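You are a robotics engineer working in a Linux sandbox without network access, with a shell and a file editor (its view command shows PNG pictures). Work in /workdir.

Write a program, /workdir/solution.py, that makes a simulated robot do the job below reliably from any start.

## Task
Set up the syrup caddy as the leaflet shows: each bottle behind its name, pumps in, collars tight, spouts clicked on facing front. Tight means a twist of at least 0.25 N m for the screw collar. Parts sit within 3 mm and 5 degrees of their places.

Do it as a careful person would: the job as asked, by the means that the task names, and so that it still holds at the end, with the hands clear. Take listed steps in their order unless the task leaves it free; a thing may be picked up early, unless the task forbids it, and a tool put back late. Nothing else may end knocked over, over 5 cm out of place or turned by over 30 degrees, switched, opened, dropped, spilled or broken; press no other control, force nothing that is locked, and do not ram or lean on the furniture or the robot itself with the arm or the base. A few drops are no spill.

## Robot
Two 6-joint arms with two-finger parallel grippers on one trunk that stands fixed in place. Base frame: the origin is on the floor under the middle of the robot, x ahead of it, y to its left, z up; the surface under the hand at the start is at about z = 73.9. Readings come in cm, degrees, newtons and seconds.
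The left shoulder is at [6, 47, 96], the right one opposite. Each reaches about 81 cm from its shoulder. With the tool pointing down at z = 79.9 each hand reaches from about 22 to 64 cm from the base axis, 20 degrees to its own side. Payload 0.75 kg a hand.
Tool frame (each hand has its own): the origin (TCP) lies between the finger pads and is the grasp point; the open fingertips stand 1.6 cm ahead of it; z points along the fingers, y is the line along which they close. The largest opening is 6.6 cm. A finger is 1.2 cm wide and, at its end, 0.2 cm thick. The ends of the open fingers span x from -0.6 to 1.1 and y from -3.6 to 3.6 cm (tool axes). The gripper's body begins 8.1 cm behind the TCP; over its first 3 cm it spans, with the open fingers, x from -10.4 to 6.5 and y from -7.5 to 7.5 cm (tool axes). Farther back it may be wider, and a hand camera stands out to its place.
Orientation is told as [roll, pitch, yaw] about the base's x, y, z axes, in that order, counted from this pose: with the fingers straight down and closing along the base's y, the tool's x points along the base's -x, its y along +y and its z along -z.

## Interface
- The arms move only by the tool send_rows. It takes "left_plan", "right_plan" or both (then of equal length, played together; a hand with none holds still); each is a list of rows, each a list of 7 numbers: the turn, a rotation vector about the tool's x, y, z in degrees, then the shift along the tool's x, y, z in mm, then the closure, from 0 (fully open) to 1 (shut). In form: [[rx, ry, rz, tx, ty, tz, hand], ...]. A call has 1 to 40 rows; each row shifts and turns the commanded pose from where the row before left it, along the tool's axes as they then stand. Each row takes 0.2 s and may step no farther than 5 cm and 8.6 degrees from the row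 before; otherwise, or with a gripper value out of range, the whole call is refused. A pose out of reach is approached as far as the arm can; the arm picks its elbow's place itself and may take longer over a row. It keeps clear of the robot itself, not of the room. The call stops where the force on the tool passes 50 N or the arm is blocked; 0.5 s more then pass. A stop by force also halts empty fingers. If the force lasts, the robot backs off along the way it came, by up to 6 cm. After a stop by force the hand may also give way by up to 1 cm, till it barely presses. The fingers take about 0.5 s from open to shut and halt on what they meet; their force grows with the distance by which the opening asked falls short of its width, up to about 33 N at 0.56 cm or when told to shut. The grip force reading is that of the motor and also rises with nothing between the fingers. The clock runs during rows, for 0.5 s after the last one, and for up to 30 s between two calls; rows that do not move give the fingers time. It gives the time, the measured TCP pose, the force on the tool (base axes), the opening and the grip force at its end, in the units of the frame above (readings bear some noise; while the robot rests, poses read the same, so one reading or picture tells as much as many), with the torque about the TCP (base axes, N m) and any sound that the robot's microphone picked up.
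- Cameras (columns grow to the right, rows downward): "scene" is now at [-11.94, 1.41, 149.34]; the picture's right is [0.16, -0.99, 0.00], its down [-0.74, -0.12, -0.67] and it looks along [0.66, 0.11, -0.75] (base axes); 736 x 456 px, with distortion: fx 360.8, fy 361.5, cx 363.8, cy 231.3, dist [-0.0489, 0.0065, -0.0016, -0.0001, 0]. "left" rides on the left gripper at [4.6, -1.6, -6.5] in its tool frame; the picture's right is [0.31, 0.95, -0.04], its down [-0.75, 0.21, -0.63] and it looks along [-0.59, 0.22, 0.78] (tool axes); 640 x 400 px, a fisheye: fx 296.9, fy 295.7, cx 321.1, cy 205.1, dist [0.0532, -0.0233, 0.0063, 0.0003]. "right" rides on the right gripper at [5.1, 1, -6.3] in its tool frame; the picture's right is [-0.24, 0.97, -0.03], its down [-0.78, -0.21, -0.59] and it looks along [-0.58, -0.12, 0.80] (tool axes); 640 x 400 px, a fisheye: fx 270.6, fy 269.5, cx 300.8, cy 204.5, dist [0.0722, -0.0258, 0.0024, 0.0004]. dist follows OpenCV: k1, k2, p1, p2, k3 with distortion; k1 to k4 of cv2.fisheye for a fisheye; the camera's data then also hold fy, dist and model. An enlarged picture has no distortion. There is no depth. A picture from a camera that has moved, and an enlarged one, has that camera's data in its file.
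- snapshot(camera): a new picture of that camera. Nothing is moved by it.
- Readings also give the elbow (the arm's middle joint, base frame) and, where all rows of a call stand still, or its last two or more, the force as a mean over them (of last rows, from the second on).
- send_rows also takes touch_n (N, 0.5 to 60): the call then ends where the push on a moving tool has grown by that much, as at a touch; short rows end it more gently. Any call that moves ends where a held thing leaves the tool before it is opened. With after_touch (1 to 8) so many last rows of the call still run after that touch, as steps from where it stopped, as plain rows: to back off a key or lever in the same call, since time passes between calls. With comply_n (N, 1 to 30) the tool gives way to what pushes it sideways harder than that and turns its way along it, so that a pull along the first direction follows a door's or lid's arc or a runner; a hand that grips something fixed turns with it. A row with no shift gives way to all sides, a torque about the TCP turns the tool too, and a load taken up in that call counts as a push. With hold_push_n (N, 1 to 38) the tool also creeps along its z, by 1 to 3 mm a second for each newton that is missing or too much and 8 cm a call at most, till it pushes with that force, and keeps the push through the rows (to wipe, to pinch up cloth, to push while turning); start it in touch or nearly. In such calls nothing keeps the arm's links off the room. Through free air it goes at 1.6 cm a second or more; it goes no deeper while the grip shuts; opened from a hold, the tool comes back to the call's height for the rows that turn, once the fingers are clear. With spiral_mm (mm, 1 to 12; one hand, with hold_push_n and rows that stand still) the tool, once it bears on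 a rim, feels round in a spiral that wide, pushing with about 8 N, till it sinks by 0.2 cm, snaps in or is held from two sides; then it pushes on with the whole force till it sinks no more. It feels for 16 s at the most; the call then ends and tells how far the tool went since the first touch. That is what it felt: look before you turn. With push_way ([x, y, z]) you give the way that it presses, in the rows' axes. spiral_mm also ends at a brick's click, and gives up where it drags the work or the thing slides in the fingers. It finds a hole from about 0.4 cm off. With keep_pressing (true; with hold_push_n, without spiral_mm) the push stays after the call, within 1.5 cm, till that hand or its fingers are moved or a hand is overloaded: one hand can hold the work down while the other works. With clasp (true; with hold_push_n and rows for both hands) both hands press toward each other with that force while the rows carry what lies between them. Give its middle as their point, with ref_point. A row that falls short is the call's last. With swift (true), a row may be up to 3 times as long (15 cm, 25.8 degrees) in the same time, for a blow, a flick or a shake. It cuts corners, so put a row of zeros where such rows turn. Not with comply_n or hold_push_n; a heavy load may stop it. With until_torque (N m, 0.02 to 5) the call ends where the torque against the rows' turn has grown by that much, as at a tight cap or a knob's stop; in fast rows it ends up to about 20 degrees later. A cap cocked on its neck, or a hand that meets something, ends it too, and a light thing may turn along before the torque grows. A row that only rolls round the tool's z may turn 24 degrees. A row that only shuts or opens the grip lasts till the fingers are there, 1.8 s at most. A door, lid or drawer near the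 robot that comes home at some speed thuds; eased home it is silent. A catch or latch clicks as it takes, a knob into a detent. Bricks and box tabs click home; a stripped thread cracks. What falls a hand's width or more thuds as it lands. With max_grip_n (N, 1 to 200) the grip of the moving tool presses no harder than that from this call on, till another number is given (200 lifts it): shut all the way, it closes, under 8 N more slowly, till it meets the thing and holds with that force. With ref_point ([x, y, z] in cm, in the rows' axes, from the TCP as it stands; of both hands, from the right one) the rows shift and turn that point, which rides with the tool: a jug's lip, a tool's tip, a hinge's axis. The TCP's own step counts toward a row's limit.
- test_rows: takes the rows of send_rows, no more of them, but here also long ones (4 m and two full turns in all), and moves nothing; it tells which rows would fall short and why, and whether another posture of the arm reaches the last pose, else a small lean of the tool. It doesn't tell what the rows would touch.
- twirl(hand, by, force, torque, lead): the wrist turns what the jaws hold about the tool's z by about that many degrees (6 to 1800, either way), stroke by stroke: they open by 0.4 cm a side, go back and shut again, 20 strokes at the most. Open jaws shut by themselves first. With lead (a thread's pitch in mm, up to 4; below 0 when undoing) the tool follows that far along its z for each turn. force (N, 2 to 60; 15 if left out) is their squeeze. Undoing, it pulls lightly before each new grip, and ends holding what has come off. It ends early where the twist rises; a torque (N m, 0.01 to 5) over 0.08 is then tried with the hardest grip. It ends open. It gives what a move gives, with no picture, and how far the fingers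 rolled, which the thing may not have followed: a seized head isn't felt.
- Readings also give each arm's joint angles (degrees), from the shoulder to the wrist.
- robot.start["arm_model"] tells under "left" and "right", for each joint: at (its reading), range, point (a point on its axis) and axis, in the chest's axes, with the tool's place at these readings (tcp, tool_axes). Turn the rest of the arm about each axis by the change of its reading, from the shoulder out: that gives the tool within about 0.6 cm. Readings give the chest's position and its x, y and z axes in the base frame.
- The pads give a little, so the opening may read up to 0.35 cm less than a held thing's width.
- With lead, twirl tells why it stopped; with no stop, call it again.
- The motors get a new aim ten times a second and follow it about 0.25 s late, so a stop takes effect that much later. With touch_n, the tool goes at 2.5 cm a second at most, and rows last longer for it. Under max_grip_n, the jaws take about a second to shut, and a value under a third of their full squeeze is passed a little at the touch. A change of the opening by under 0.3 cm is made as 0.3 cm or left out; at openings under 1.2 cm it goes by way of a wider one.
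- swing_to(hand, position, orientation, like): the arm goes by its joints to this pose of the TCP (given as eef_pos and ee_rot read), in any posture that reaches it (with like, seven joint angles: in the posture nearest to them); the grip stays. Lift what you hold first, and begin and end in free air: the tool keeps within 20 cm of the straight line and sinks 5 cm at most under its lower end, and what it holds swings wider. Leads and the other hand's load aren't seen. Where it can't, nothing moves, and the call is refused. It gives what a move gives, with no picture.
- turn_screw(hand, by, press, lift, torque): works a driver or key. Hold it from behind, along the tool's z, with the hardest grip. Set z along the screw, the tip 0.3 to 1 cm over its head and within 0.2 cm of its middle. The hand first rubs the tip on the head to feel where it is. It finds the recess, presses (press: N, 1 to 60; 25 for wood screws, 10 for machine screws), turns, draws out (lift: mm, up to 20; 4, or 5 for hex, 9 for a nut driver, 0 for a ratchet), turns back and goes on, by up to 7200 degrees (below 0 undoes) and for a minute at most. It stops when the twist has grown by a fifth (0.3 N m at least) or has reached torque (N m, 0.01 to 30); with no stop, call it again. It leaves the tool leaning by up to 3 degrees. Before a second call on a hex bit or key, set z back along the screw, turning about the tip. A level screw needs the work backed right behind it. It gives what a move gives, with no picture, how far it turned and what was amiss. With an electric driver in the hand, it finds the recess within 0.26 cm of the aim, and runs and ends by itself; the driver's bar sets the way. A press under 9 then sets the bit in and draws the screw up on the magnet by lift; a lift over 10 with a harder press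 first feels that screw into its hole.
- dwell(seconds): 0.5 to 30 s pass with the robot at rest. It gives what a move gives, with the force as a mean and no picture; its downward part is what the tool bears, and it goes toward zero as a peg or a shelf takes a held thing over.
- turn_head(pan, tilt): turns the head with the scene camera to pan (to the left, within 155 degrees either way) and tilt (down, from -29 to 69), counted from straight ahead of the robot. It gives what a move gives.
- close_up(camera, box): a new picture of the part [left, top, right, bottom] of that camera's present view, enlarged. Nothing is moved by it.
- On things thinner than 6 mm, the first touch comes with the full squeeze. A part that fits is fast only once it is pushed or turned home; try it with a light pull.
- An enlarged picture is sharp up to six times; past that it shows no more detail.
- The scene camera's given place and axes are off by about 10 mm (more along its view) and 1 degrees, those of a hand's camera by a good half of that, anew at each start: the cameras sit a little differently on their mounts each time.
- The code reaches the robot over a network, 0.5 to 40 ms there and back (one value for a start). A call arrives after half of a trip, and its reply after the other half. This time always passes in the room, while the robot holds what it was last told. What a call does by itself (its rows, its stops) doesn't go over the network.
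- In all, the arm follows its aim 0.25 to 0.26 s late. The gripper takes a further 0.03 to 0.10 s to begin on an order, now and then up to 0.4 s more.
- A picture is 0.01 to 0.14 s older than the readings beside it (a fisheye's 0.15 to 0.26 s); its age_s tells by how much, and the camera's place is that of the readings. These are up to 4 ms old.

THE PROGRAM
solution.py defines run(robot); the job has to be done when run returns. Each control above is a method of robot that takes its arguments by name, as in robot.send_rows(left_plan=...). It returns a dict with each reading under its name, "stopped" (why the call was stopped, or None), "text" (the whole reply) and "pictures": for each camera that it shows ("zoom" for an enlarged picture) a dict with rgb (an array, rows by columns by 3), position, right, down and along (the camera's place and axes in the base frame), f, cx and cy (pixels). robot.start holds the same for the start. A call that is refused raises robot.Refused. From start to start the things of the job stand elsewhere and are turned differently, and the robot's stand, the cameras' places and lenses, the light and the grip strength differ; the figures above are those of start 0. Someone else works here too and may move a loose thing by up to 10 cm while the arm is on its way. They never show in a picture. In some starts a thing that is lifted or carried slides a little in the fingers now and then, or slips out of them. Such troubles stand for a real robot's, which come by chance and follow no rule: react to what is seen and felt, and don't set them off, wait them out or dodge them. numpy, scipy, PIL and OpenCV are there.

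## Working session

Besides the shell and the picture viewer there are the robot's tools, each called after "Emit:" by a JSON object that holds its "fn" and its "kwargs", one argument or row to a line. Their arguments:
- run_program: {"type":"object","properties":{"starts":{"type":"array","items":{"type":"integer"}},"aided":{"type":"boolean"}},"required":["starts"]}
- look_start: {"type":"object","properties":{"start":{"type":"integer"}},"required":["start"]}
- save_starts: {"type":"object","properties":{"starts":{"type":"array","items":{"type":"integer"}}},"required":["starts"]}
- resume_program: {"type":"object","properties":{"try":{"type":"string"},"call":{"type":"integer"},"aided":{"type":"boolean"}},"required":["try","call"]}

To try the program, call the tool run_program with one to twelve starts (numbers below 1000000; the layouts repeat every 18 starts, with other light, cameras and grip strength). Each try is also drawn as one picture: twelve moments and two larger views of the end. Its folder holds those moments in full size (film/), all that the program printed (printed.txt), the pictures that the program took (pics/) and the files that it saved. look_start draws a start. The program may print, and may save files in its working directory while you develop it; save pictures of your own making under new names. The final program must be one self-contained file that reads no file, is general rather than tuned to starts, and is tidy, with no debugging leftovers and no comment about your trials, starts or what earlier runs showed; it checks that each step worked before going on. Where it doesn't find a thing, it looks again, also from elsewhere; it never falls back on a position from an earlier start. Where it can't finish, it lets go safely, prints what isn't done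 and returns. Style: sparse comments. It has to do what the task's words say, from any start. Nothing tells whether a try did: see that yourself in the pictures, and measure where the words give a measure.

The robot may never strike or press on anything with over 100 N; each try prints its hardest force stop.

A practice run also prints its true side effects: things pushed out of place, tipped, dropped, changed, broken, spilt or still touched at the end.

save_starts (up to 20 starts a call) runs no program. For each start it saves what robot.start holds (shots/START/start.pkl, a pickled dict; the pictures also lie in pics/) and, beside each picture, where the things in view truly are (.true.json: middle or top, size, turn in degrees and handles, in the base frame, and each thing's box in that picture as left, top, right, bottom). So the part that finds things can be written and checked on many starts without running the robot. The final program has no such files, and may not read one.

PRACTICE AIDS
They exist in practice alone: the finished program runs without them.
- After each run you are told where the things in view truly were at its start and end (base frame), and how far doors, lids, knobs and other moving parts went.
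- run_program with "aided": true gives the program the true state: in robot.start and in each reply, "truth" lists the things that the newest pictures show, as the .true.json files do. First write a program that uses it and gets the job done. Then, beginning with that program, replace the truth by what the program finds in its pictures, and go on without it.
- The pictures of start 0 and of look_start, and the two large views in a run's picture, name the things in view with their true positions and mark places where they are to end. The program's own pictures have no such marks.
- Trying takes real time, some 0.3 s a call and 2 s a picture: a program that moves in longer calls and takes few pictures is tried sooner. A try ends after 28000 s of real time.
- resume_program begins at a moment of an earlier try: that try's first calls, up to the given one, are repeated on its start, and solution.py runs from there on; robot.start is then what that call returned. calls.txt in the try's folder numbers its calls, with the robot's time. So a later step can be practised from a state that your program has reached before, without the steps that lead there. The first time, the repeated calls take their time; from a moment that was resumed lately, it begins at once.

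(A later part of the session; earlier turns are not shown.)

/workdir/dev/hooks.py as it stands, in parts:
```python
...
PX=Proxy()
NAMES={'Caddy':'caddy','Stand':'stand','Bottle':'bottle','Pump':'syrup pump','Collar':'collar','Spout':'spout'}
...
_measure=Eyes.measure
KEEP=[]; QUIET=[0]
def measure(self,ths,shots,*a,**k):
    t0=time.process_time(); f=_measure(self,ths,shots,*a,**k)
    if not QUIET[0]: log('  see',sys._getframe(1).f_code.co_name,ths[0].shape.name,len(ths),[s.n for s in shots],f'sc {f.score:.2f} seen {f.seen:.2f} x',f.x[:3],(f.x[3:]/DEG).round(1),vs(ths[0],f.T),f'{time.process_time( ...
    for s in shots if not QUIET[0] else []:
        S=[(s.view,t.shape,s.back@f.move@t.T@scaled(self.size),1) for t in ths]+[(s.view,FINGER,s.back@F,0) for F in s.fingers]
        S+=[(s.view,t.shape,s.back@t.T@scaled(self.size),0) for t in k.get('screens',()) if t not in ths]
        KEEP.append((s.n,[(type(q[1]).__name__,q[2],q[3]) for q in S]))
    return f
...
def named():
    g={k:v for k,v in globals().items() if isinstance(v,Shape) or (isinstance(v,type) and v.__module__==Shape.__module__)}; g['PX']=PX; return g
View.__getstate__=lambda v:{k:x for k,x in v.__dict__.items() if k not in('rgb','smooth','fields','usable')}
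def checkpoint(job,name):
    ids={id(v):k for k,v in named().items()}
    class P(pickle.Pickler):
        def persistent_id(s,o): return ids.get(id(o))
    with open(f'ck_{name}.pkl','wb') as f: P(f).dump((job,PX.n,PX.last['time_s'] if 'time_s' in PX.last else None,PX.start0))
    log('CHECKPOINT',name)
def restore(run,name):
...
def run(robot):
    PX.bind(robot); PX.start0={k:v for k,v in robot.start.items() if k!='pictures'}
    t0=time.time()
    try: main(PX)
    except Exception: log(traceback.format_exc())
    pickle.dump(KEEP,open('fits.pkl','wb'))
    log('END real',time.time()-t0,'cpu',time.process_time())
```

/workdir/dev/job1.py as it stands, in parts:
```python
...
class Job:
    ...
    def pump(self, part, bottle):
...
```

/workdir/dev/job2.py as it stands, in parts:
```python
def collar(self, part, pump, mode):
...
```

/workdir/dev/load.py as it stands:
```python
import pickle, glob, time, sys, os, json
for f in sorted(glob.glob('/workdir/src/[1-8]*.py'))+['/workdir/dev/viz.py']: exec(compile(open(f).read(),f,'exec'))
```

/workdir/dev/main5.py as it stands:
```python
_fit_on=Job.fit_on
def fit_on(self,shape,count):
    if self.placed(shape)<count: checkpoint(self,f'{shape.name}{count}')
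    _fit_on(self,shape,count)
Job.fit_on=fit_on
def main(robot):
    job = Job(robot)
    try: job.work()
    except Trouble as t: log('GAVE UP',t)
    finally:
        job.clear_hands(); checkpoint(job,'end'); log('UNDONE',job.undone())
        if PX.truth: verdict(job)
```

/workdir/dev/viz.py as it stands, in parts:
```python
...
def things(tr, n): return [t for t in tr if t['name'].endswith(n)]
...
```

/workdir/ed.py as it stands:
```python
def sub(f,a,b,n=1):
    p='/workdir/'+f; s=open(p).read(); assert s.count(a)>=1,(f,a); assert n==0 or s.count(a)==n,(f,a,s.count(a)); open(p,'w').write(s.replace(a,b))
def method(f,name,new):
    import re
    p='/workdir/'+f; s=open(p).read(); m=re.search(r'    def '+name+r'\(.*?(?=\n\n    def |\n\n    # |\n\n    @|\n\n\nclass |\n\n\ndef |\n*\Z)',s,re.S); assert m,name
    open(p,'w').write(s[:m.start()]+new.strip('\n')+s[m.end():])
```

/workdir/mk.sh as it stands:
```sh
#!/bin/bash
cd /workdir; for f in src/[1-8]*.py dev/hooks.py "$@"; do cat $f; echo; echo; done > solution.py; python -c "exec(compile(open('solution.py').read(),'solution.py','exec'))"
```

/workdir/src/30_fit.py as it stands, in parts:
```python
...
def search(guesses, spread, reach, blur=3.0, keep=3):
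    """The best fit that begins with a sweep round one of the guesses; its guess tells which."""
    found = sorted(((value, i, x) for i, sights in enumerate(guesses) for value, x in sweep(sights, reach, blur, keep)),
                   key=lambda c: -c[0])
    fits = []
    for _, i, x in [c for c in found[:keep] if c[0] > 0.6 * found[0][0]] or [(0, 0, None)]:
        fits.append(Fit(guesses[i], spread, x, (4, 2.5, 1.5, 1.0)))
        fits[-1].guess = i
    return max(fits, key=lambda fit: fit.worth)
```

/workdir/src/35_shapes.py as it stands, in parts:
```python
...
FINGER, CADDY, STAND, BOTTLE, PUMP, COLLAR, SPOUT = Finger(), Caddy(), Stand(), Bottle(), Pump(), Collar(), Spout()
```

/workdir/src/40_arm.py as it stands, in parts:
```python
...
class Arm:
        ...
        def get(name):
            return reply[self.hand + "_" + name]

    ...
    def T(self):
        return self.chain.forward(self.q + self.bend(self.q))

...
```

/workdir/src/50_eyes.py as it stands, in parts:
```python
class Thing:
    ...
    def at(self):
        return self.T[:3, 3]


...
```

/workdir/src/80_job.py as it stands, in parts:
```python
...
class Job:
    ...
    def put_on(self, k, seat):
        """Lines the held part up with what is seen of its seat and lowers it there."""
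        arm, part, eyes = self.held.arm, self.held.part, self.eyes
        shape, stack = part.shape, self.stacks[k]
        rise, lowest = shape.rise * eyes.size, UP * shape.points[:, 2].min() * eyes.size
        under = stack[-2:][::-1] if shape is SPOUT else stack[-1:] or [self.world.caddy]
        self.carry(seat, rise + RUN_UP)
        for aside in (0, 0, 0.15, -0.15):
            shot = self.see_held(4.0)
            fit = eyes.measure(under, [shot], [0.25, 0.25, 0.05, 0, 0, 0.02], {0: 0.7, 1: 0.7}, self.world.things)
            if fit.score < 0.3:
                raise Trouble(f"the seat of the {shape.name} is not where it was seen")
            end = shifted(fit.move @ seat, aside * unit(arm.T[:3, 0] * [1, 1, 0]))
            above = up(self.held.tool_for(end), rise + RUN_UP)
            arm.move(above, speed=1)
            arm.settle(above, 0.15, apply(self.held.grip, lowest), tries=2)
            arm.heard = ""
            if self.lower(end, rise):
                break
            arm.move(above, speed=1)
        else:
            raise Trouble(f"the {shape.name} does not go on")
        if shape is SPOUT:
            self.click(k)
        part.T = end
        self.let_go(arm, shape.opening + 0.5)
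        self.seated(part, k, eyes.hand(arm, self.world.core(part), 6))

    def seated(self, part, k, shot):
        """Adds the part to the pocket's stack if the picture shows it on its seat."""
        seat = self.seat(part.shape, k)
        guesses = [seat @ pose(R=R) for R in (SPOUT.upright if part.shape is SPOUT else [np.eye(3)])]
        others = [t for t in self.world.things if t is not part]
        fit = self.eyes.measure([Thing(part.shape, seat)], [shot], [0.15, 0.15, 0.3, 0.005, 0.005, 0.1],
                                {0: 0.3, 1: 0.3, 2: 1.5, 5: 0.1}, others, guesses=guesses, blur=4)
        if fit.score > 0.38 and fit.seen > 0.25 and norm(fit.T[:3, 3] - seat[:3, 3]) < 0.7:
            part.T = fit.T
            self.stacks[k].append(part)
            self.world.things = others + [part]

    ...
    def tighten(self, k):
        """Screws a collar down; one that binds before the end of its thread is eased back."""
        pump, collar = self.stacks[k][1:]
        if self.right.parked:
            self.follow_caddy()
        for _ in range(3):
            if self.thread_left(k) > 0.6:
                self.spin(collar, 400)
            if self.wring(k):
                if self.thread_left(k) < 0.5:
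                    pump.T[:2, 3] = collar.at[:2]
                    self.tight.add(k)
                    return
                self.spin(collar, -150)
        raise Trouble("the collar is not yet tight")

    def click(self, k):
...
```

```bash
cd /workdir && grep -E "TIGHTEN|roll |wring|twirl|PRINT|VERDICT|send_rows|END" runs/019_start6/log.txt | cut -c1-250 | head -70; sed -n '213,230p' runs/015_start6/log.txt | cut -c1-250
```

```text
356 TIGHTEN 2
361 twirl {'fingers rolled': 400.0, 'strokes': 6}
377 roll 120 True 59.73 0.05 15.6 88.13 0.0s
384 roll 120 True 58.55 0.19 13.0 88.09 0.0s
390 send_rows {'stopped': 'stopped in row 3 (right hand): the torque grew by the amount asked; the commanded pose is now the measured one'}
391 roll 120 False -57.86 0.01 0.6 88.26 0.0s
393 roll 5 True -54.54 0.26 16.7 88.23 0.0s
395 roll 2 True -52.94 0.31 17.1 88.23 0.0s
397 roll 2 True -50.66 0.25 17.6 88.2 0.0s
399 roll 2 True -48.64 0.33 18.0 88.19 0.0s
401 roll 2 True -47.2 0.36 22.4 88.19 0.0s
403 roll 2 True -45.41 0.39 21.3 88.18 0.0s
409 wring True 0.05 caddy [0.0] 0.5s
440 TIGHTEN 1
445 twirl {'fingers rolled': 400.0, 'strokes': 4}
461 roll 120 True 60.22 0.05 12.5 88.21 0.0s
468 roll 120 True 59.32 0.08 11.8 88.24 0.0s
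475 send_rows {'stopped': 'stopped in row 5 (right hand): the torque grew by the amount asked; the commanded pose is now the measured one'}
476 roll 120 False -49.07 -0.01 3.1 88.14 0.0s
478 roll 5 True -46.5 0.32 15.3 88.14 0.0s
480 roll 2 True -45.12 0.43 16.7 88.13 0.0s
486 wring True 0.1 caddy [0.0] 0.5s
518 TIGHTEN 0
524 twirl {'fingers rolled': 400.0, 'strokes': 4}
539 roll 120 True 59.46 0.08 11.0 88.26 0.0s
546 send_rows {'stopped': 'stopped in row 40 (right hand): the torque grew by the amount asked; the commanded pose is now the measured one'}
547 roll 120 False 55.48 0.03 3.7 88.27 0.0s
549 roll 5 True 58.6 0.27 15.7 88.25 0.0s
551 roll 2 True 59.79 0.37 16.0 88.25 0.0s
553 roll 2 True 62.0 0.4 16.4 88.24 0.0s
555 roll 2 True 63.09 0.45 17.4 88.24 0.0s
561 wring True 0.18 caddy [0.0] 0.5s
565 VERDICT [30.5 -6.6 74.8] yaw 0.0 lean 0.0 bottle melo(0.0 0.1 z0.97 y-2 t0) rose(0.0 0.0 z0.97 y-2 t0) palm(0.0 0.0 z0.97 y-2 t0) | p pump (0.0 0.1 z12.58 y-0 t0) (0.0 0.1 z12.58 y0 t0) (-0.1 0.0 z12.58 y-0 t0) | collar (0.0 0.1 z11.33 y0 t0) (0.
565 END real 624.39 cpu 8.07
325 CHECKPOINT collar1
325 ADD_PART collar 1 t 496.1
329 see caddy_shift caddy 4 [329] sc 0.60 seen 0.69 x [0.09 0.18 0. ] [0. 0. 0.3] [30.67 -6.61 74.78] yaw 0.8 lean 0.0 | true [30.5 -6.6 74.8] yaw 1 tilt 0 0.2s
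330 refresh 7 lost [] 0.2s
330 choose 0.85 right slant 25.0 pick 24.85 place 25.0 [30.37 1.28 87.22] yaw 60.5 lean 0.0 0.3s
330 TAKE
334 see take collar 1 [334] sc 0.70 seen 1.00 x [0.21 -0.04 0.07] [-0. -0. -0.] [54.2 -27.58 75.82] yaw 0.0 lean 0.1 | true [54.2 -27.6 75.6] yaw 46 tilt 0 0.1s
338 glide [[15 0 15] [-12 3 -3] [20 -7 -2]]
339 settle [0.02 -0.04 -0.1 ] 0.0s
340 jaws 0 3.5 0.0s
342 see see_held collar 1 [342] sc 0.58 seen 0.94 x [-0.05 -0.02 0.1 ] [-0.1 -0.4 0.1] [54.34 -27.55 78.77] yaw 0.2 lean 0.5 | true [54.3 -27.6 78.6] yaw 46 tilt 0 0.1s
342 PUT_ON 2
342 route 16 [[53, -26, 82], [47, -19, 85], [41, -11, 89], [35, -4, 93]] 0.1s
344 see see_held collar 1 [344] sc 0.69 seen 0.94 x [-0.01 -0. 0.03] [0.1 -0.2 -0.1] [30.4 1.46 93.32] yaw 60.8 lean 0.5 | true [30.4 1.5 93.4] yaw 107 tilt 0 0.1s
344 see put_on pump 1 [344] sc 0.25 seen 0.74 x [-0.64 -0.25 -0.02] [0. 0. -0.] [29.72 1.03 87.77] yaw -179.5 lean 0.1 | true [30.5 1.6 87.79] yaw 8 tilt 0 0.0s
344 PRINT add_part: the seat of the collar is not where it was seen
345 SET_DOWN
345 route 23 [[32, -1, 99], [38, -8, 99], [44, -16, 99], [51, -24, 99], [54, -28, 95], [54, -28, 86]] 0.1s
```

```bash
cd /workdir && python dev/ov.py 015_start6 3 0.8 344 311 277 344r 311r 277r
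```

```text
(no output)
```

View /workdir/pics/a.png

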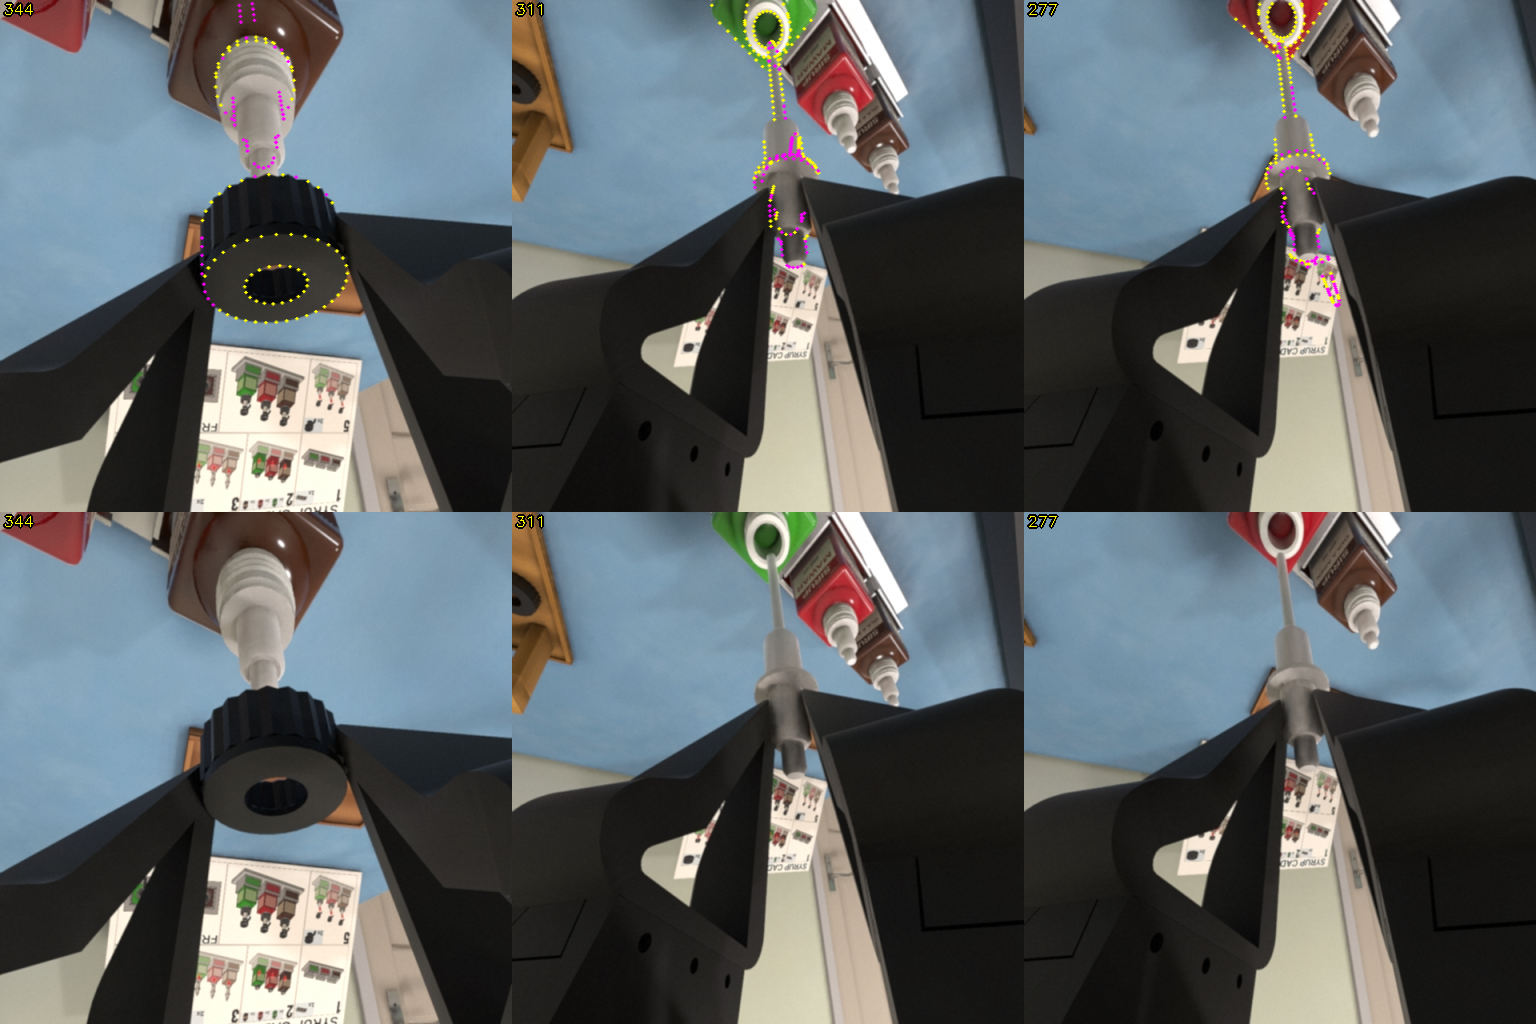

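```bash
cd /workdir && awk '$1>=135 && $1<=185' runs/015_start4/log.txt | cut -c1-230; python dev/ov.py 015_start4 3 0.8 148 156 165
```

```text
135 glide [[7 4 9] [9 -6 16] [-2 -6 -6]]
135 settle [-0.02 -0.06 -0.06] 0.0s
136 jaws 0 2.55 0.0s
138 see see_held bottle 1 [138] sc 0.47 seen 0.84 x [-0.14 -0.09 0.17] [-1.6 -6.8 0.4] [52.23 29.59 76.7 ] yaw 1.5 lean 7.3 | true [50.4 30.9 76.7] yaw 92 tilt 0 0.1s
138 see see_held bottle 1 [138] sc 0.46 seen 0.84 x [-0.14 -0.09 0.17] [-1.8 5.1 -0.1] [52.24 29.58 76.7 ] yaw 1.9 lean 7.4 | true [50.4 30.9 76.7] yaw 92 tilt 0 0.2s
138 PUT_ON 1
138 route 24 [[51, 31, 91], [45, 34, 93], [41, 28, 93], [39, 18, 93], [37, 9, 93], [35, -1, 93]] 0.6s
140 see see_held bottle 1 [140] sc 0.44 seen 0.84 x [-0.01 -0. 0.02] [-0.1 0.4 0.5] [33.35 -8.28 80.56] yaw -7.6 lean 0.3 | true [32.4 -7.5 80.1] yaw 83 tilt 7 0.1s
140 see see_held bottle 1 [140] sc 0.44 seen 0.84 x [-0.02 -0.01 0.02] [-0.2 0.4 0.2] [33.35 -8.3 80.56] yaw -7.3 lean 0.2 | true [32.4 -7.5 80.1] yaw 83 tilt 7 0.2s
140 see put_on caddy 1 [140] sc 0.50 seen 0.55 x [0.18 -0.2 -0.01] [0. 0. 0.2] [33.38 -8.45 73.3 ] yaw -6.9 lean 0.0 | true [33. -8. 73.] yaw -6 tilt 0 0.0s
141 settle [0.01 -0.02 0.17] 0.0s
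146 glide [[-3 1 -30] [1 -10 18] [0 -10 -11] [-5 -6 24] [5 -19 102]]
146 lower False [0.15 -0.36 3.98] [-1.7 0.7 5.2] 0.0s
148 see see_held bottle 1 [148] sc 0.41 seen 0.84 x [-0. 0. -0.01] [-0.4 1.6 0.3] [33.27 -8.29 80.51] yaw -7.3 lean 1.5 | true [32.4 -7.6 80. ] yaw 84 tilt 9 0.1s
148 see see_held bottle 1 [148] sc 0.46 seen 0.86 x [0.03 -0.03 -0.06] [-0.7 6.5 -4. ] [32.44 -7.65 80.6 ] yaw -3.3 lean 6.4 | true [32.4 -7.6 80. ] yaw 84 tilt 9 0.2s
148 see put_on caddy 1 [148] sc 0.49 seen 0.51 x [0.13 -0.1 0.01] [0. 0. 0.2] [33.32 -8.36 73.32] yaw -7.0 lean 0.0 | true [33. -8. 73.] yaw -6 tilt 0 0.0s
149 settle [0.02 0.04 -0.15] 0.0s
154 glide [[0 3 -40] [-1 2 -22] [-2 10 1] [0 -11 26] [7 -40 96]]
154 lower False [0.21 -0.63 3.92] [-1.1 0.3 2.6] 0.0s
156 see see_held bottle 1 [156] sc 0.39 seen 0.87 x [0.09 -0.03 -0.22] [-0.6 6.4 -1. ] [32.41 -7.31 80.79] yaw -6.1 lean 6.3 | true [32.2 -7.3 80. ] yaw 84 tilt 10 0.1s
156 see see_held bottle 1 [156] sc 0.44 seen 0.85 x [0.01 -0.03 -0.05] [-0.9 7.8 -4.1] [32.16 -7.29 80.69] yaw -3.1 lean 7.9 | true [32.2 -7.3 80. ] yaw 84 tilt 10 0.2s
156 see put_on caddy 1 [156] sc 0.63 seen 0.38 x [0.15 -0.12 0.01] [0. 0. 0.1] [33.35 -8.37 73.32] yaw -7.0 lean 0.0 | true [33. -8. 73.] yaw -6 tilt 0 0.0s
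158 settle [0. 0.02 -0.08] 0.0s
163 glide [[-2 -5 -18] [-7 6 -5] [6 -3 3] [14 -3 25] [37 -12 94]]
163 lower False [0.47 -0.35 3.9 ] [-0.3 -0.5 3.1] 0.0s
165 see see_held bottle 1 [165] sc 0.37 seen 0.86 x [-0.2 0.03 0.31] [0.2 -2.1 0.3] [33.55 -9.1 80.21] yaw -7.6 lean 2.3 | true [32.4 -7.8 79.9] yaw 82 tilt 7 0.1s
165 see see_held bottle 1 [165] sc 0.60 seen 0.88 x [0.01 -0.01 0.06] [2.4 -5.5 -1. ] [31.98 -7.85 80.41] yaw -8.1 lean 6.8 | true [32.4 -7.8 79.9] yaw 82 tilt 7 0.2s
165 see put_on caddy 1 [165] sc 0.73 seen 0.32 x [0.12 -0.14 0.02] [0. 0. 0.1] [33.32 -8.4 73.33] yaw -7.0 lean 0.0 | true [33. -8. 73.] yaw -6 tilt 0 0.0s
166 settle [-0. -0.02 -0.29] 0.0s
175 glide [[-1 14 -24] [8 -4 11] [5 -6 -13] [4 -7 17] [-15 5 -13] [-3 8 -1] [-1 -4 8] [-3 -7 -6] [-2 1 20]]
175 lower True [-0.02 -0. 0. ] [-0.3 0.9 -3. ] 0.1s
177 jaws 5.0 4.96 0.0s
179 see seated bottle 1 [179] sc 0.63 seen 0.86 x [0.03 0.03 -0.08] [-0. 0.1 -0.3] [33.21 -8.23 74.23] yaw 172.5 lean 0.1 | true [33. -7.9 74.1] yaw 83 tilt 0 0.1s
179 CHECKPOINT bottle2
179 ADD_PART bottle 2 t 276.0
183 see caddy_shift caddy 2 [183] sc 0.73 seen 0.93 x [-0.01 0.03 0. ] [0. 0. 0.] [33.18 -8.23 73.31] yaw -7.1 lean 0.0 | true [33. -8. 73.] yaw -6 tilt 0 0.2s
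184 refresh 2 lost [] 0.1s
185 syrup_colour [58. 45.3 34.01] 0.0s
185 choose 1.0 left slant 25.0 pick 24.79 place 25.0 [34.2 -0.26 74.3 ] yaw -7.2 lean 0.0 0.0s
185 TAKE
```

```bash
cd /workdir && python dev/ov.py 015_start4 3 0.8 138 140 165 138r 140r 165r
```

```text
(no output)
```

View /workdir/pics/a.png

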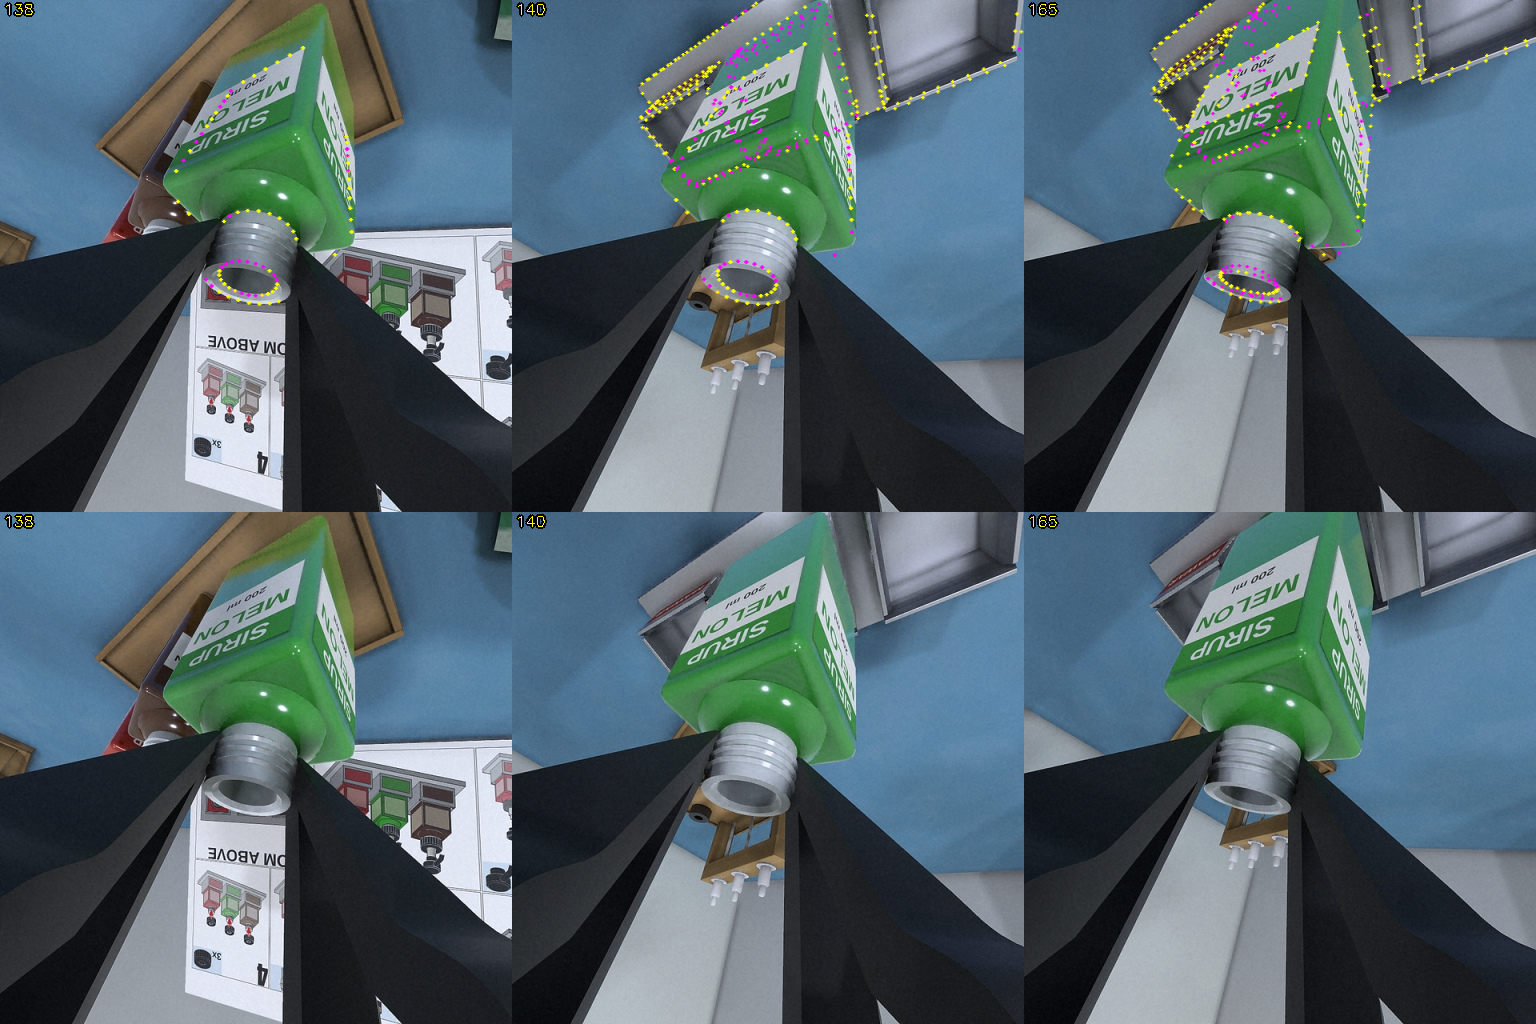

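```bash
cd /workdir && cat > t.py <<'E'
from ed import *
J='src/80_job.py'; F='src/30_fit.py'
sub(F,'''    fits = []
    for _, i, x in [c for c in found[:keep] if c[0] > 0.6 * found[0][0]] or [(0, 0, None)]:
''','''    fits, starts = [], [c for c in found[:keep] if c[0] > 0.6 * found[0][0]]
    for _, i, x in starts + [(0, 0, None)] * (len(guesses) == 1 or not starts):
''')
sub(J,"under = stack[-2:][::-1] if shape is SPOUT else stack[-1:] or [self.world.caddy]","under = stack[-2:][::-1] or [self.world.caddy]")
sub(J,'''            part.T = fit.T
            self.stacks[k].append(part)''','''            part.T = seat if part.shape is PUMP else fit.T
            self.stacks[k].append(part)''')
sub(J,'''        if shape is SPOUT:
            self.click(k)
        part.T = end
''','''        if shape is SPOUT:
            self.click(k)
        for thing in stack:
            thing.T = fit.move @ thing.T
        part.T = end
''')
sub(J,"pump.T[:2, 3] = collar.at[:2]","bottle.T[:2, 3] = pump.T[:2, 3] = collar.at[:2]")
sub(J,"pump, collar = self.stacks[k][1:]","bottle, pump, collar = self.stacks[k]")
H='dev/hooks.py'
sub(H,'''    t0=time.process_time(); f=_measure(self,ths,shots,*a,**k)
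''','''    t0=time.process_time(); f=_measure(self,ths,shots,*a,**k)
    if not QUIET[0] and PX.truth: BENCH.append(dumps((sys._getframe(1).f_code.co_name,self.size,ths,shots,a,k,[t for t in things(PX.truth,NAMES.get(type(ths[0].shape).__name__,'?')) if 'size' in t])))
''')
sub(H,"KEEP=[]; QUIET=[0]","KEEP=[]; QUIET=[0]; BENCH=[]")
sub(H,'''def checkpoint(job,name):
    ids={id(v):k for k,v in named().items()}
    class P(pickle.Pickler):
        def persistent_id(s,o): return ids.get(id(o))
    with open(f'ck_{name}.pkl','wb') as f: P(f).dump((job,PX.n,PX.last['time_s'] if 'time_s' in PX.last else None,PX.start0))
''','''def dumps(x):
    import io
    ids={id(v):k for k,v in named().items()}
    class P(pickle.Pickler):
        def persistent_id(s,o): return ids.get(id(o))
    f=io.BytesIO(); P(f).dump(x); return f.getvalue()
def loads(b):
    import io
    N=named()
    class U(pickle.Unpickler):
        def persistent_load(s,k): return N[k]
    return U(io.BytesIO(b)).load()
def checkpoint(job,name):
    open(f'ck_{name}.pkl','wb').write(dumps((job,PX.n,PX.last['time_s'] if 'time_s' in PX.last else None,PX.start0)))
''')
sub(H,"pickle.dump(KEEP,open('fits.pkl','wb'))","pickle.dump(KEEP,open('fits.pkl','wb')); pickle.dump(BENCH,open('bench.pkl','wb'))")
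E
python t.py; ./mk.sh dev/main5.py; cat dev/load.py
```

```text
import pickle, glob, time, sys, os, json
for f in sorted(glob.glob('/workdir/src/[1-8]*.py'))+['/workdir/dev/viz.py']: exec(compile(open(f).read(),f,'exec'))
```

Emit:
{"fn": "run_program", "kwargs": {
  "starts": [9,10,11,12,13,14,15,16,17],
  "aided": true
}}

```text
start 9: the program ran to its end; ended at 1342 s after 725 calls; force stops 0; side effects: none; picture: runs/020_start9/film.png
truly, at the start (base frame, cm): syrup caddy middle [52.7, -10.5, 75.8], turned -82.0 degrees; rose syrup bottle middle [56.9, 10.6, 80.2], turned -94.0 degrees; syrup pump middle [58.9, -30.3, 81.8], turned -156.0 degrees; melon syrup bottle middle [57.2, 25.5, 80.5], turned -75.0 degrees; syrup pump middle [59.8, -36.7, 81.8], turned 140.0 degrees; palm sugar syrup bottle middle [58.0, 18.0, 80.2], turned 71.0 degrees; syrup pump middle [60.7, -43.0, 81.8], turned 54.0 degrees; screw collar middle [52.4, -31.3, 74.9], turned 111.0 degrees; pump spout middle [44.7, -32.3, 75.4], turned 93.0 degrees; screw collar middle [53.5, -36.4, 74.9], turned 148.0 degrees; pump spout middle [44.7, -38.1, 75.4], turned -159.0 degrees; screw collar middle [53.0, -46.3, 74.9], turned 155.0 degrees; pump spout middle [46.7, -44.3, 75.4], turned 111.0 degrees; bottle board middle [57.2, 17.2, 73.8], turned -99.0 degrees; pump stand middle [52.8, -37.7, 79.1], turned -82.0 degrees
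truly, at the end (base frame, cm): syrup caddy middle [30.7, -6.7, 75.8], turned -90.0 degrees; rose syrup bottle middle [30.7, 1.6, 80.4], turned -92.0 degrees; syrup pump middle [30.7, 1.6, 83.3], turned -121.0 degrees; melon syrup bottle middle [30.7, -6.7, 80.4], turned -92.0 degrees; syrup pump middle [30.6, -6.7, 83.3], turned 174.0 degrees; palm sugar syrup bottle middle [30.6, -15.1, 80.4], turned 88.0 degrees; syrup pump middle [30.6, -15.1, 83.3], turned 104.0 degrees; screw collar middle [30.7, 1.6, 86.2], turned 168.0 degrees; pump spout middle [29.1, 1.6, 90.6], turned -91.0 degrees; screw collar middle [30.6, -15.1, 86.2], turned 163.0 degrees; pump spout middle [29.0, -15.1, 90.6], turned -91.0 degrees; screw collar middle [30.7, -6.7, 86.2], turned -124.0 degrees; pump spout middle [29.0, -6.7, 90.6], turned -91.0 degrees; napkin middle [52.8, 42.8, 75.1], its own corners [[52.9, 41.0, 73.2], [56.7, 33.5, 74.2], [54.3, 32.0, 73.2], [42.4, 51.7, 73.2]], 31% lying open; pump stand middle [52.8, -37.7, 79.1], turned -82.0 degrees

start 10: the program ran to its end; ended at 1306 s after 741 calls; force stops 0; side effects: none; picture: runs/020_start10/film.png
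truly, at the start (base frame, cm): syrup caddy middle [50.3, -5.0, 76.2], turned -64.0 degrees; rose syrup bottle middle [53.2, 30.3, 80.3], turned 28.0 degrees; syrup pump middle [60.1, -25.2, 81.8], turned -130.0 degrees; melon syrup bottle middle [53.5, 22.4, 80.3], turned 100.0 degrees; syrup pump middle [61.7, -31.0, 81.8], turned -81.0 degrees; palm sugar syrup bottle middle [51.1, 15.8, 80.3], turned -102.0 degrees; syrup pump middle [63.2, -36.9, 81.8], turned 51.0 degrees; screw collar middle [53.7, -25.1, 75.3], turned -60.0 degrees; pump spout middle [47.8, -28.4, 75.8], turned 105.0 degrees; screw collar middle [57.0, -30.0, 75.3], turned -12.0 degrees; pump spout middle [47.1, -34.5, 75.8], turned 30.0 degrees; screw collar middle [58.2, -37.7, 75.3], turned -114.0 degrees; pump spout middle [51.9, -39.7, 75.8], turned 131.0 degrees; pump stand middle [55.2, -32.7, 79.3], turned -75.0 degrees; bottle board middle [52.1, 23.0, 74.3], turned -98.0 degrees
truly, at the end (base frame, cm): syrup caddy middle [31.3, -6.9, 76.2], turned -91.0 degrees; rose syrup bottle middle [31.4, 1.0, 80.5], turned -2.0 degrees; syrup pump middle [31.4, 1.0, 83.2], turned -90.0 degrees; melon syrup bottle middle [31.3, -6.9, 80.5], turned 87.0 degrees; syrup pump middle [31.3, -6.9, 83.2], turned -44.0 degrees; palm sugar syrup bottle middle [31.1, -14.8, 80.5], turned -91.0 degrees; syrup pump middle [31.1, -14.8, 83.2], turned 86.0 degrees; screw collar middle [31.4, 1.0, 86.0], turned -61.0 degrees; pump spout middle [29.8, -6.9, 90.2], turned -91.0 degrees; screw collar middle [31.3, -6.9, 86.0], turned 25.0 degrees; pump spout middle [29.9, 1.0, 90.2], turned -90.0 degrees; screw collar middle [31.1, -14.8, 86.0], turned -90.0 degrees; pump spout middle [29.5, -14.7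, 90.2], turned -91.0 degrees; napkin middle [48.5, 48.2, 75.6], its own corners [[48.8, 46.4, 73.7], [53.0, 39.1, 74.7], [50.7, 37.5, 73.7], [37.6, 56.4, 73.7]], 31% lying open

start 11: the program ran to its end; ended at 1375 s after 759 calls; force stops 0; side effects: none; picture: runs/020_start11/film.png
truly, at the start (base frame, cm): syrup caddy middle [52.2, -1.1, 77.2], turned -98.0 degrees; rose syrup bottle middle [55.4, 20.2, 81.5], turned 127.0 degrees; syrup pump middle [59.4, -22.1, 83.2], turned -123.0 degrees; melon syrup bottle middle [51.0, 26.2, 81.5], turned -159.0 degrees; syrup pump middle [61.1, -28.3, 83.2], turned -43.0 degrees; palm sugar syrup bottle middle [49.0, 33.9, 81.5], turned 175.0 degrees; syrup pump middle [62.8, -34.5, 83.2], turned 51.0 degrees; screw collar middle [53.4, -25.1, 76.3], turned -172.0 degrees; pump spout middle [45.3, -25.5, 76.8], turned 97.0 degrees; screw collar middle [54.7, -31.5, 76.3], turned 85.0 degrees; pump spout middle [47.3, -31.0, 76.8], turned -128.0 degrees; screw collar middle [58.4, -35.9, 76.3], turned -51.0 degrees; pump spout middle [50.2, -36.6, 76.8], turned 102.0 degrees; bottle board middle [51.9, 26.9, 75.1], turned -74.0 degrees; pump stand middle [54.3, -30.2, 80.5], turned -75.0 degrees
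truly, at the end (base frame, cm): syrup caddy middle [30.0, -5.7, 77.2], turned -91.0 degrees; rose syrup bottle middle [30.1, 2.6, 81.8], turned 87.0 degrees; syrup pump middle [30.2, 2.6, 84.6], turned -93.0 degrees; melon syrup bottle middle [29.9, -5.8, 81.8], turned 177.0 degrees; syrup pump middle [30.0, -5.7, 84.6], turned 6.0 degrees; palm sugar syrup bottle middle [29.8, -14.1, 81.8], turned 87.0 degrees; syrup pump middle [29.9, -14.1, 84.6], turned 87.0 degrees; screw collar middle [30.1, 2.6, 87.6], turned -129.0 degrees; pump spout middle [28.6, 2.6, 92.0], turned -92.0 degrees; screw collar middle [29.9, -5.8, 87.6], turned 150.0 degrees; pump spout middle [28.4, -5.7, 92.0], turned -91.0 degrees; screw collar middle [29.8, -14.1, 87.6], turned -70.0 degrees; pump spout middle [28.3, -14.0, 92.0], turned -91.0 degrees; napkin middle [45.8, 51.7, 76.5], its own corners [[46.1, 49.9, 74.6], [50.5, 42.7, 75.6], [48.2, 41.0, 74.6], [34.8, 59.7, 74.6]], 31% lying open

start 12: the program ran to its end; ended at 1328 s after 698 calls; force stops 0; side effects: none; picture: runs/020_start12/film.png
truly, at the start (base frame, cm): syrup caddy middle [53.5, -2.8, 77.1], turned -88.0 degrees; palm sugar syrup bottle middle [52.5, 25.5, 81.0], turned 105.0 degrees; syrup pump middle [65.2, -23.4, 82.4], turned -116.0 degrees; melon syrup bottle middle [49.5, 30.9, 81.0], turned 15.0 degrees; syrup pump middle [64.3, -29.0, 82.4], turned 19.0 degrees; rose syrup bottle middle [52.3, 16.9, 81.0], turned -146.0 degrees; syrup pump middle [63.5, -34.6, 82.4], turned -85.0 degrees; screw collar middle [60.0, -21.6, 76.3], turned 113.0 degrees; pump spout middle [53.1, -18.6, 76.7], turned 155.0 degrees; screw collar middle [58.5, -26.9, 76.3], turned -41.0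 degrees; pump spout middle [52.2, -26.2, 76.7], turned 73.0 degrees; screw collar middle [57.5, -34.6, 76.3], turned 123.0 degrees; pump spout middle [52.5, -31.5, 76.7], turned 90.0 degrees; pump stand middle [58.2, -28.0, 80.1], turned -99.0 degrees; bottle board middle [51.6, 25.2, 75.3], turned -75.0 degrees
truly, at the end (base frame, cm): syrup caddy middle [31.4, -6.6, 77.1], turned -90.0 degrees; palm sugar syrup bottle middle [31.4, 0.9, 81.2], turned 90.0 degrees; syrup pump middle [31.5, -13.9, 83.7], turned -70.0 degrees; melon syrup bottle middle [31.3, -6.7, 81.2], turned 0.0 degrees; syrup pump middle [31.3, -6.7, 83.7], turned 57.0 degrees; rose syrup bottle middle [31.5, -14.0, 81.2], turned 179.0 degrees; syrup pump middle [31.5, 0.9, 83.7], turned -44.0 degrees; screw collar middle [31.5, -14.0, 86.4], turned 114.0 degrees; pump spout middle [29.9, -6.7, 90.2], turned -89.0 degrees; screw collar middle [31.3, -6.7, 86.4], turned -10.0 degrees; pump spout middle [30.1, -13.9, 90.2], turned -91.0 degrees; screw collar middle [31.4, 0.9, 86.4], turned 158.0 degrees; pump spout middle [30.1, 0.9, 90.2], turned -89.0 degrees; napkin middle [45.9, 51.2, 76.7], its own corners [[46.2, 49.4, 74.8], [51.0, 42.4, 75.8], [48.8, 40.6, 74.8], [34.5, 58.6, 74.8]], 31% lying open

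start 13: the program ran to its end; ended at 1227 s after 695 calls; force stops 0; side effects: none; picture: runs/020_start13/film.png
truly, at the start (base frame, cm): syrup caddy middle [52.1, -4.2, 77.3], turned -97.0 degrees; rose syrup bottle middle [54.6, 16.7, 81.3], turned 101.0 degrees; syrup pump middle [64.4, -25.0, 82.8], turned 65.0 degrees; palm sugar syrup bottle middle [50.8, 24.1, 81.3], turned -117.0 degrees; syrup pump middle [63.9, -30.9, 82.8], turned -143.0 degrees; melon syrup bottle middle [50.4, 32.2, 81.3], turned -114.0 degrees; syrup pump middle [63.4, -36.9, 82.8], turned 49.0 degrees; screw collar middle [59.5, -24.5, 76.4], turned 21.0 degrees; pump spout middle [51.2, -25.3, 76.9], turned 94.0 degrees; screw collar middle [57.9, -29.3, 76.4], turned 130.0 degrees; pump spout middle [51.4, -29.9, 76.9], turned 124.0 degrees; screw collar middle [57.8, -35.5, 76.4], turned 119.0 degrees; pump spout middle [48.3, -36.2, 76.9], turned -133.0 degrees; pump stand middle [57.4, -30.4, 80.4], turned -95.0 degrees; bottle board middle [52.6, 24.0, 75.4], turned -80.0 degrees
truly, at the end (base frame, cm): syrup caddy middle [29.6, -6.6, 77.3], turned -90.0 degrees; rose syrup bottle middle [29.6, 1.2, 81.6], turned 88.0 degrees; syrup pump middle [29.6, -14.3, 84.2], turned 88.0 degrees; palm sugar syrup bottle middle [29.6, -6.6, 81.6], turned 178.0 degrees; syrup pump middle [29.7, -6.6, 84.2], turned -110.0 degrees; melon syrup bottle middle [29.6, -14.4, 81.6], turned 178.0 degrees; syrup pump middle [29.6, 1.2, 84.2], turned 110.0 degrees; screw collar middle [29.6, -14.4, 87.0], turned 97.0 degrees; pump spout middle [28.1, -14.3, 91.0], turned -90.0 degrees; screw collar middle [29.6, 1.2, 87.0], turned 162.0 degrees; pump spout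 middle [28.2, -6.6, 91.0], turned -90.0 degrees; screw collar middle [29.6, -6.6, 87.0], turned -151.0 degrees; pump spout middle [28.1, 1.2, 91.0], turned -90.0 degrees; napkin middle [47.8, 50.7, 76.7], its own corners [[48.1, 48.9, 74.8], [52.6, 41.8, 75.9], [50.3, 40.0, 74.8], [36.6, 58.5, 74.9]], 31% lying open

start 14: the program ran to its end; ended at 1297 s after 714 calls; force stops 0; side effects: none; picture: runs/020_start14/film.png
truly, at the start (base frame, cm): syrup caddy middle [52.0, -11.3, 76.9], turned -86.0 degrees; palm sugar syrup bottle middle [50.2, 25.4, 80.9], turned 78.0 degrees; syrup pump middle [61.3, -34.8, 82.4], turned 63.0 degrees; melon syrup bottle middle [51.0, 17.8, 80.9], turned -46.0 degrees; syrup pump middle [59.6, -40.5, 82.4], turned 80.0 degrees; rose syrup bottle middle [51.3, 9.1, 80.9], turned 177.0 degrees; syrup pump middle [57.9, -46.2, 82.4], turned -126.0 degrees; screw collar middle [56.7, -32.8, 76.0], turned -32.0 degrees; pump spout middle [49.6, -32.7, 76.5], turned 75.0 degrees; screw collar middle [52.7, -40.8, 76.0], turned 129.0 degrees; pump spout middle [47.0, -37.5, 76.5], turned -159.0 degrees; screw collar middle [52.4, -46.0, 76.0], turned 120.0 degrees; pump spout middle [44.4, -44.0, 76.5], turned 71.0 degrees; napkin middle [47.3, 42.4, 76.3], its own corners [[47.5, 40.6, 74.4], [51.9, 33.4, 75.5], [49.6, 31.7, 74.4], [36.3, 50.4, 74.5]], 31% lying open; pump stand middle [53.3, -38.6, 79.9], turned -107.0 degrees
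truly, at the end (base frame, cm): syrup caddy middle [31.1, -6.8, 76.9], turned -90.0 degrees; palm sugar syrup bottle middle [31.1, 1.0, 81.1], turned 0.0 degrees; syrup pump middle [31.1, -14.5, 83.8], turned 95.0 degrees; melon syrup bottle middle [31.1, -6.8, 81.1], turned -92.0 degrees; syrup pump middle [31.1, -6.7, 83.8], turned 138.0 degrees; rose syrup bottle middle [31.1, -14.5, 81.1], turned 178.0 degrees; syrup pump middle [31.1, 1.0, 83.8], turned -59.0 degrees; screw collar middle [31.1, -14.5, 86.5], turned -13.0 degrees; pump spout middle [29.6, -14.5, 90.6], turned -89.0 degrees; screw collar middle [31.1, -6.8, 86.5], turned 178.0 degrees; pump spout middle [29.6, -6.7, 90.6], turned -90.0 degrees; screw collar middle [31.1, 1.0, 86.5], turned -168.0 degrees; pump spout middle [29.7, 1.0, 90.6], turned -90.0 degrees; napkin middle [47.3, 42.4, 76.3], its own corners [[47.5, 40.6, 74.4], [51.9, 33.4, 75.5], [49.6, 31.7, 74.4], [36.3, 50.4, 74.5]], 31% lying open; pump stand middle [53.3, -38.6, 79.9], turned -107.0 degrees

start 15: the program ran to its end; ended at 272 s after 167 calls; force stops 0; side effects: none; picture: runs/020_start15/film.png
truly, at the start (base frame, cm): syrup caddy middle [56.7, -4.7, 77.3], turned -93.0 degrees; rose syrup bottle middle [53.8, 24.3, 81.6], turned -105.0 degrees; syrup pump middle [64.7, -24.6, 83.2], turned 168.0 degrees; melon syrup bottle middle [58.3, 31.0, 81.6], turned 171.0 degrees; syrup pump middle [64.8, -30.9, 83.2], turned 30.0 degrees; palm sugar syrup bottle middle [54.4, 16.5, 81.6], turned 173.0 degrees; syrup pump middle [64.9, -37.2, 83.2], turned 143.0 degrees; screw collar middle [58.4, -23.2, 76.4], turned -65.0 degrees; pump spout middle [51.8, -23.1, 76.9], turned 96.0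 degrees; screw collar middle [56.2, -31.8, 76.4], turned 4.0 degrees; pump spout middle [49.7, -31.2, 76.9], turned -170.0 degrees; screw collar middle [58.9, -39.2, 76.4], turned -104.0 degrees; pump spout middle [50.9, -39.3, 76.9], turned 106.0 degrees
truly, at the end (base frame, cm): syrup caddy middle [32.4, -8.1, 77.3], turned -100.0 degrees; rose syrup bottle middle [53.8, 24.3, 81.6], turned -105.0 degrees; syrup pump middle [63.8, -25.0, 83.2], turned 171.0 degrees; melon syrup bottle middle [58.3, 31.0, 81.6], turned 171.0 degrees; syrup pump middle [64.4, -31.3, 83.2], turned 34.0 degrees; palm sugar syrup bottle middle [54.4, 16.5, 81.6], turned 173.0 degrees; syrup pump middle [65.0, -37.6, 83.2], turned 148.0 degrees; screw collar middle [57.8, -23.6, 76.4], turned -63.0 degrees; pump spout middle [51.2, -23.8, 76.9], turned 99.0 degrees; screw collar middle [56.0, -32.4, 76.4], turned 7.0 degrees; pump spout middle [49.4, -32.1, 76.9], turned -168.0 degrees; screw collar middle [59.0, -39.8, 76.4], turned -101.0 degrees; pump spout middle [50.9, -40.1, 76.9], turned 108.0 degrees; napkin middle [51.3, 49.3, 76.7], its own corners [[51.6, 47.5, 74.8], [55.9, 40.3, 75.8], [53.6, 38.6, 74.8], [40.3, 57.3, 74.8]], 31% lying open

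start 16: the program ran to its end; ended at 1247 s after 681 calls; force stops 0; side effects: none; picture: runs/020_start16/film.png
truly, at the start (base frame, cm): syrup caddy middle [59.7, -6.2, 76.8], turned -80.0 degrees; palm sugar syrup bottle middle [51.4, 16.4, 80.9], turned 68.0 degrees; syrup pump middle [65.7, -27.6, 82.4], turned -99.0 degrees; melon syrup bottle middle [55.5, 29.5, 80.9], turned 110.0 degrees; syrup pump middle [64.9, -33.5, 82.4], turned -32.0 degrees; rose syrup bottle middle [52.6, 22.4, 80.9], turned 159.0 degrees; syrup pump middle [64.0, -39.5, 82.4], turned -166.0 degrees; screw collar middle [60.7, -26.4, 76.0], turned -118.0 degrees; pump spout middle [53.2, -25.7, 76.4], turned -102.0 degrees; screw collar middle [59.7, -32.1, 76.0], turned -4.0 degrees; pump spout middle [51.8, -30.6, 76.4], turned 7.0 degrees; screw collar middle [56.3, -38.5, 76.0], turned -158.0 degrees; pump spout middle [51.5, -38.6, 76.4], turned -153.0 degrees; pump stand middle [58.3, -32.6, 79.9], turned -98.0 degrees; bottle board middle [52.6, 22.4, 74.9], turned -112.0 degrees
truly, at the end (base frame, cm): syrup caddy middle [29.6, -6.5, 76.8], turned -88.0 degrees; palm sugar syrup bottle middle [29.4, 1.4, 81.1], turned 0.0 degrees; syrup pump middle [29.8, -14.3, 83.8], turned -57.0 degrees; melon syrup bottle middle [29.6, -6.4, 81.1], turned 91.0 degrees; syrup pump middle [29.6, -6.4, 83.8], turned 7.0 degrees; rose syrup bottle middle [29.9, -14.3, 81.1], turned 90.0 degrees; syrup pump middle [29.3, 1.3, 83.8], turned -111.0 degrees; screw collar middle [29.9, -14.3, 86.6], turned -113.0 degrees; pump spout middle [28.3, -14.3, 90.7], turned -89.0 degrees; screw collar middle [29.6, -6.4, 86.6], turned -1.0 degrees; pump spout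 middle [27.8, 1.3, 90.7], turned -88.0 degrees; screw collar middle [29.4, 1.4, 86.6], turned 165.0 degrees; pump spout middle [28.1, -6.5, 90.7], turned -89.0 degrees; napkin middle [48.6, 47.4, 76.2], its own corners [[48.9, 45.6, 74.4], [53.6, 38.6, 75.4], [51.4, 36.8, 74.4], [37.2, 54.9, 74.4]], 31% lying open

start 17: the program ran to its end; ended at 1321 s after 700 calls; force stops 0; side effects: none; picture: runs/020_start17/film.png
truly, at the start (base frame, cm): syrup caddy middle [55.7, -6.6, 76.2], turned -70.0 degrees; rose syrup bottle middle [53.9, 26.5, 80.2], turned -119.0 degrees; syrup pump middle [63.8, -26.0, 81.6], turned -13.0 degrees; palm sugar syrup bottle middle [51.2, 19.9, 80.2], turned 91.0 degrees; syrup pump middle [63.6, -31.8, 81.6], turned 144.0 degrees; melon syrup bottle middle [52.6, 13.7, 80.2], turned 6.0 degrees; syrup pump middle [63.3, -37.6, 81.6], turned 28.0 degrees; screw collar middle [58.8, -25.5, 75.4], turned -27.0 degrees; pump spout middle [51.6, -25.5, 75.8], turned 118.0 degrees; screw collar middle [56.4, -31.4, 75.4], turned 41.0 degrees; pump spout middle [52.2, -31.8, 75.8], turned 158.0 degrees; screw collar middle [56.6, -36.3, 75.4], turned -128.0 degrees; pump spout middle [50.8, -38.3, 75.8], turned 72.0 degrees; pump stand middle [57.1, -31.5, 79.2], turned -92.0 degrees; bottle board middle [53.5, 20.0, 74.4], turned -84.0 degrees
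truly, at the end (base frame, cm): syrup caddy middle [31.7, -7.0, 76.2], turned -92.0 degrees; rose syrup bottle middle [31.9, 0.6, 80.4], turned 176.0 degrees; syrup pump middle [31.4, -14.5, 82.9], turned 39.0 degrees; palm sugar syrup bottle middle [31.6, -7.0, 80.4], turned 88.0 degrees; syrup pump middle [31.7, -7.0, 82.9], turned -174.0 degrees; melon syrup bottle middle [31.5, -14.6, 80.4], turned -4.0 degrees; syrup pump middle [31.9, 0.6, 82.9], turned 83.0 degrees; screw collar middle [31.5, -14.6, 85.7], turned 87.0 degrees; pump spout middle [30.2, -7.0, 89.6], turned -92.0 degrees; screw collar middle [31.9, 0.6, 85.7], turned -132.0 degrees; pump spout middle [29.9, -14.5, 89.6], turned -92.0 degrees; screw collar middle [31.6, -7.0, 85.7], turned -16.0 degrees; pump spout middle [30.4, 0.6, 89.6], turned -91.0 degrees; napkin middle [50.4, 50.0, 75.7], its own corners [[50.6, 48.2, 73.8], [54.9, 41.0, 74.8], [52.6, 39.3, 73.8], [39.5, 58.2, 73.8]], 31% lying open
```

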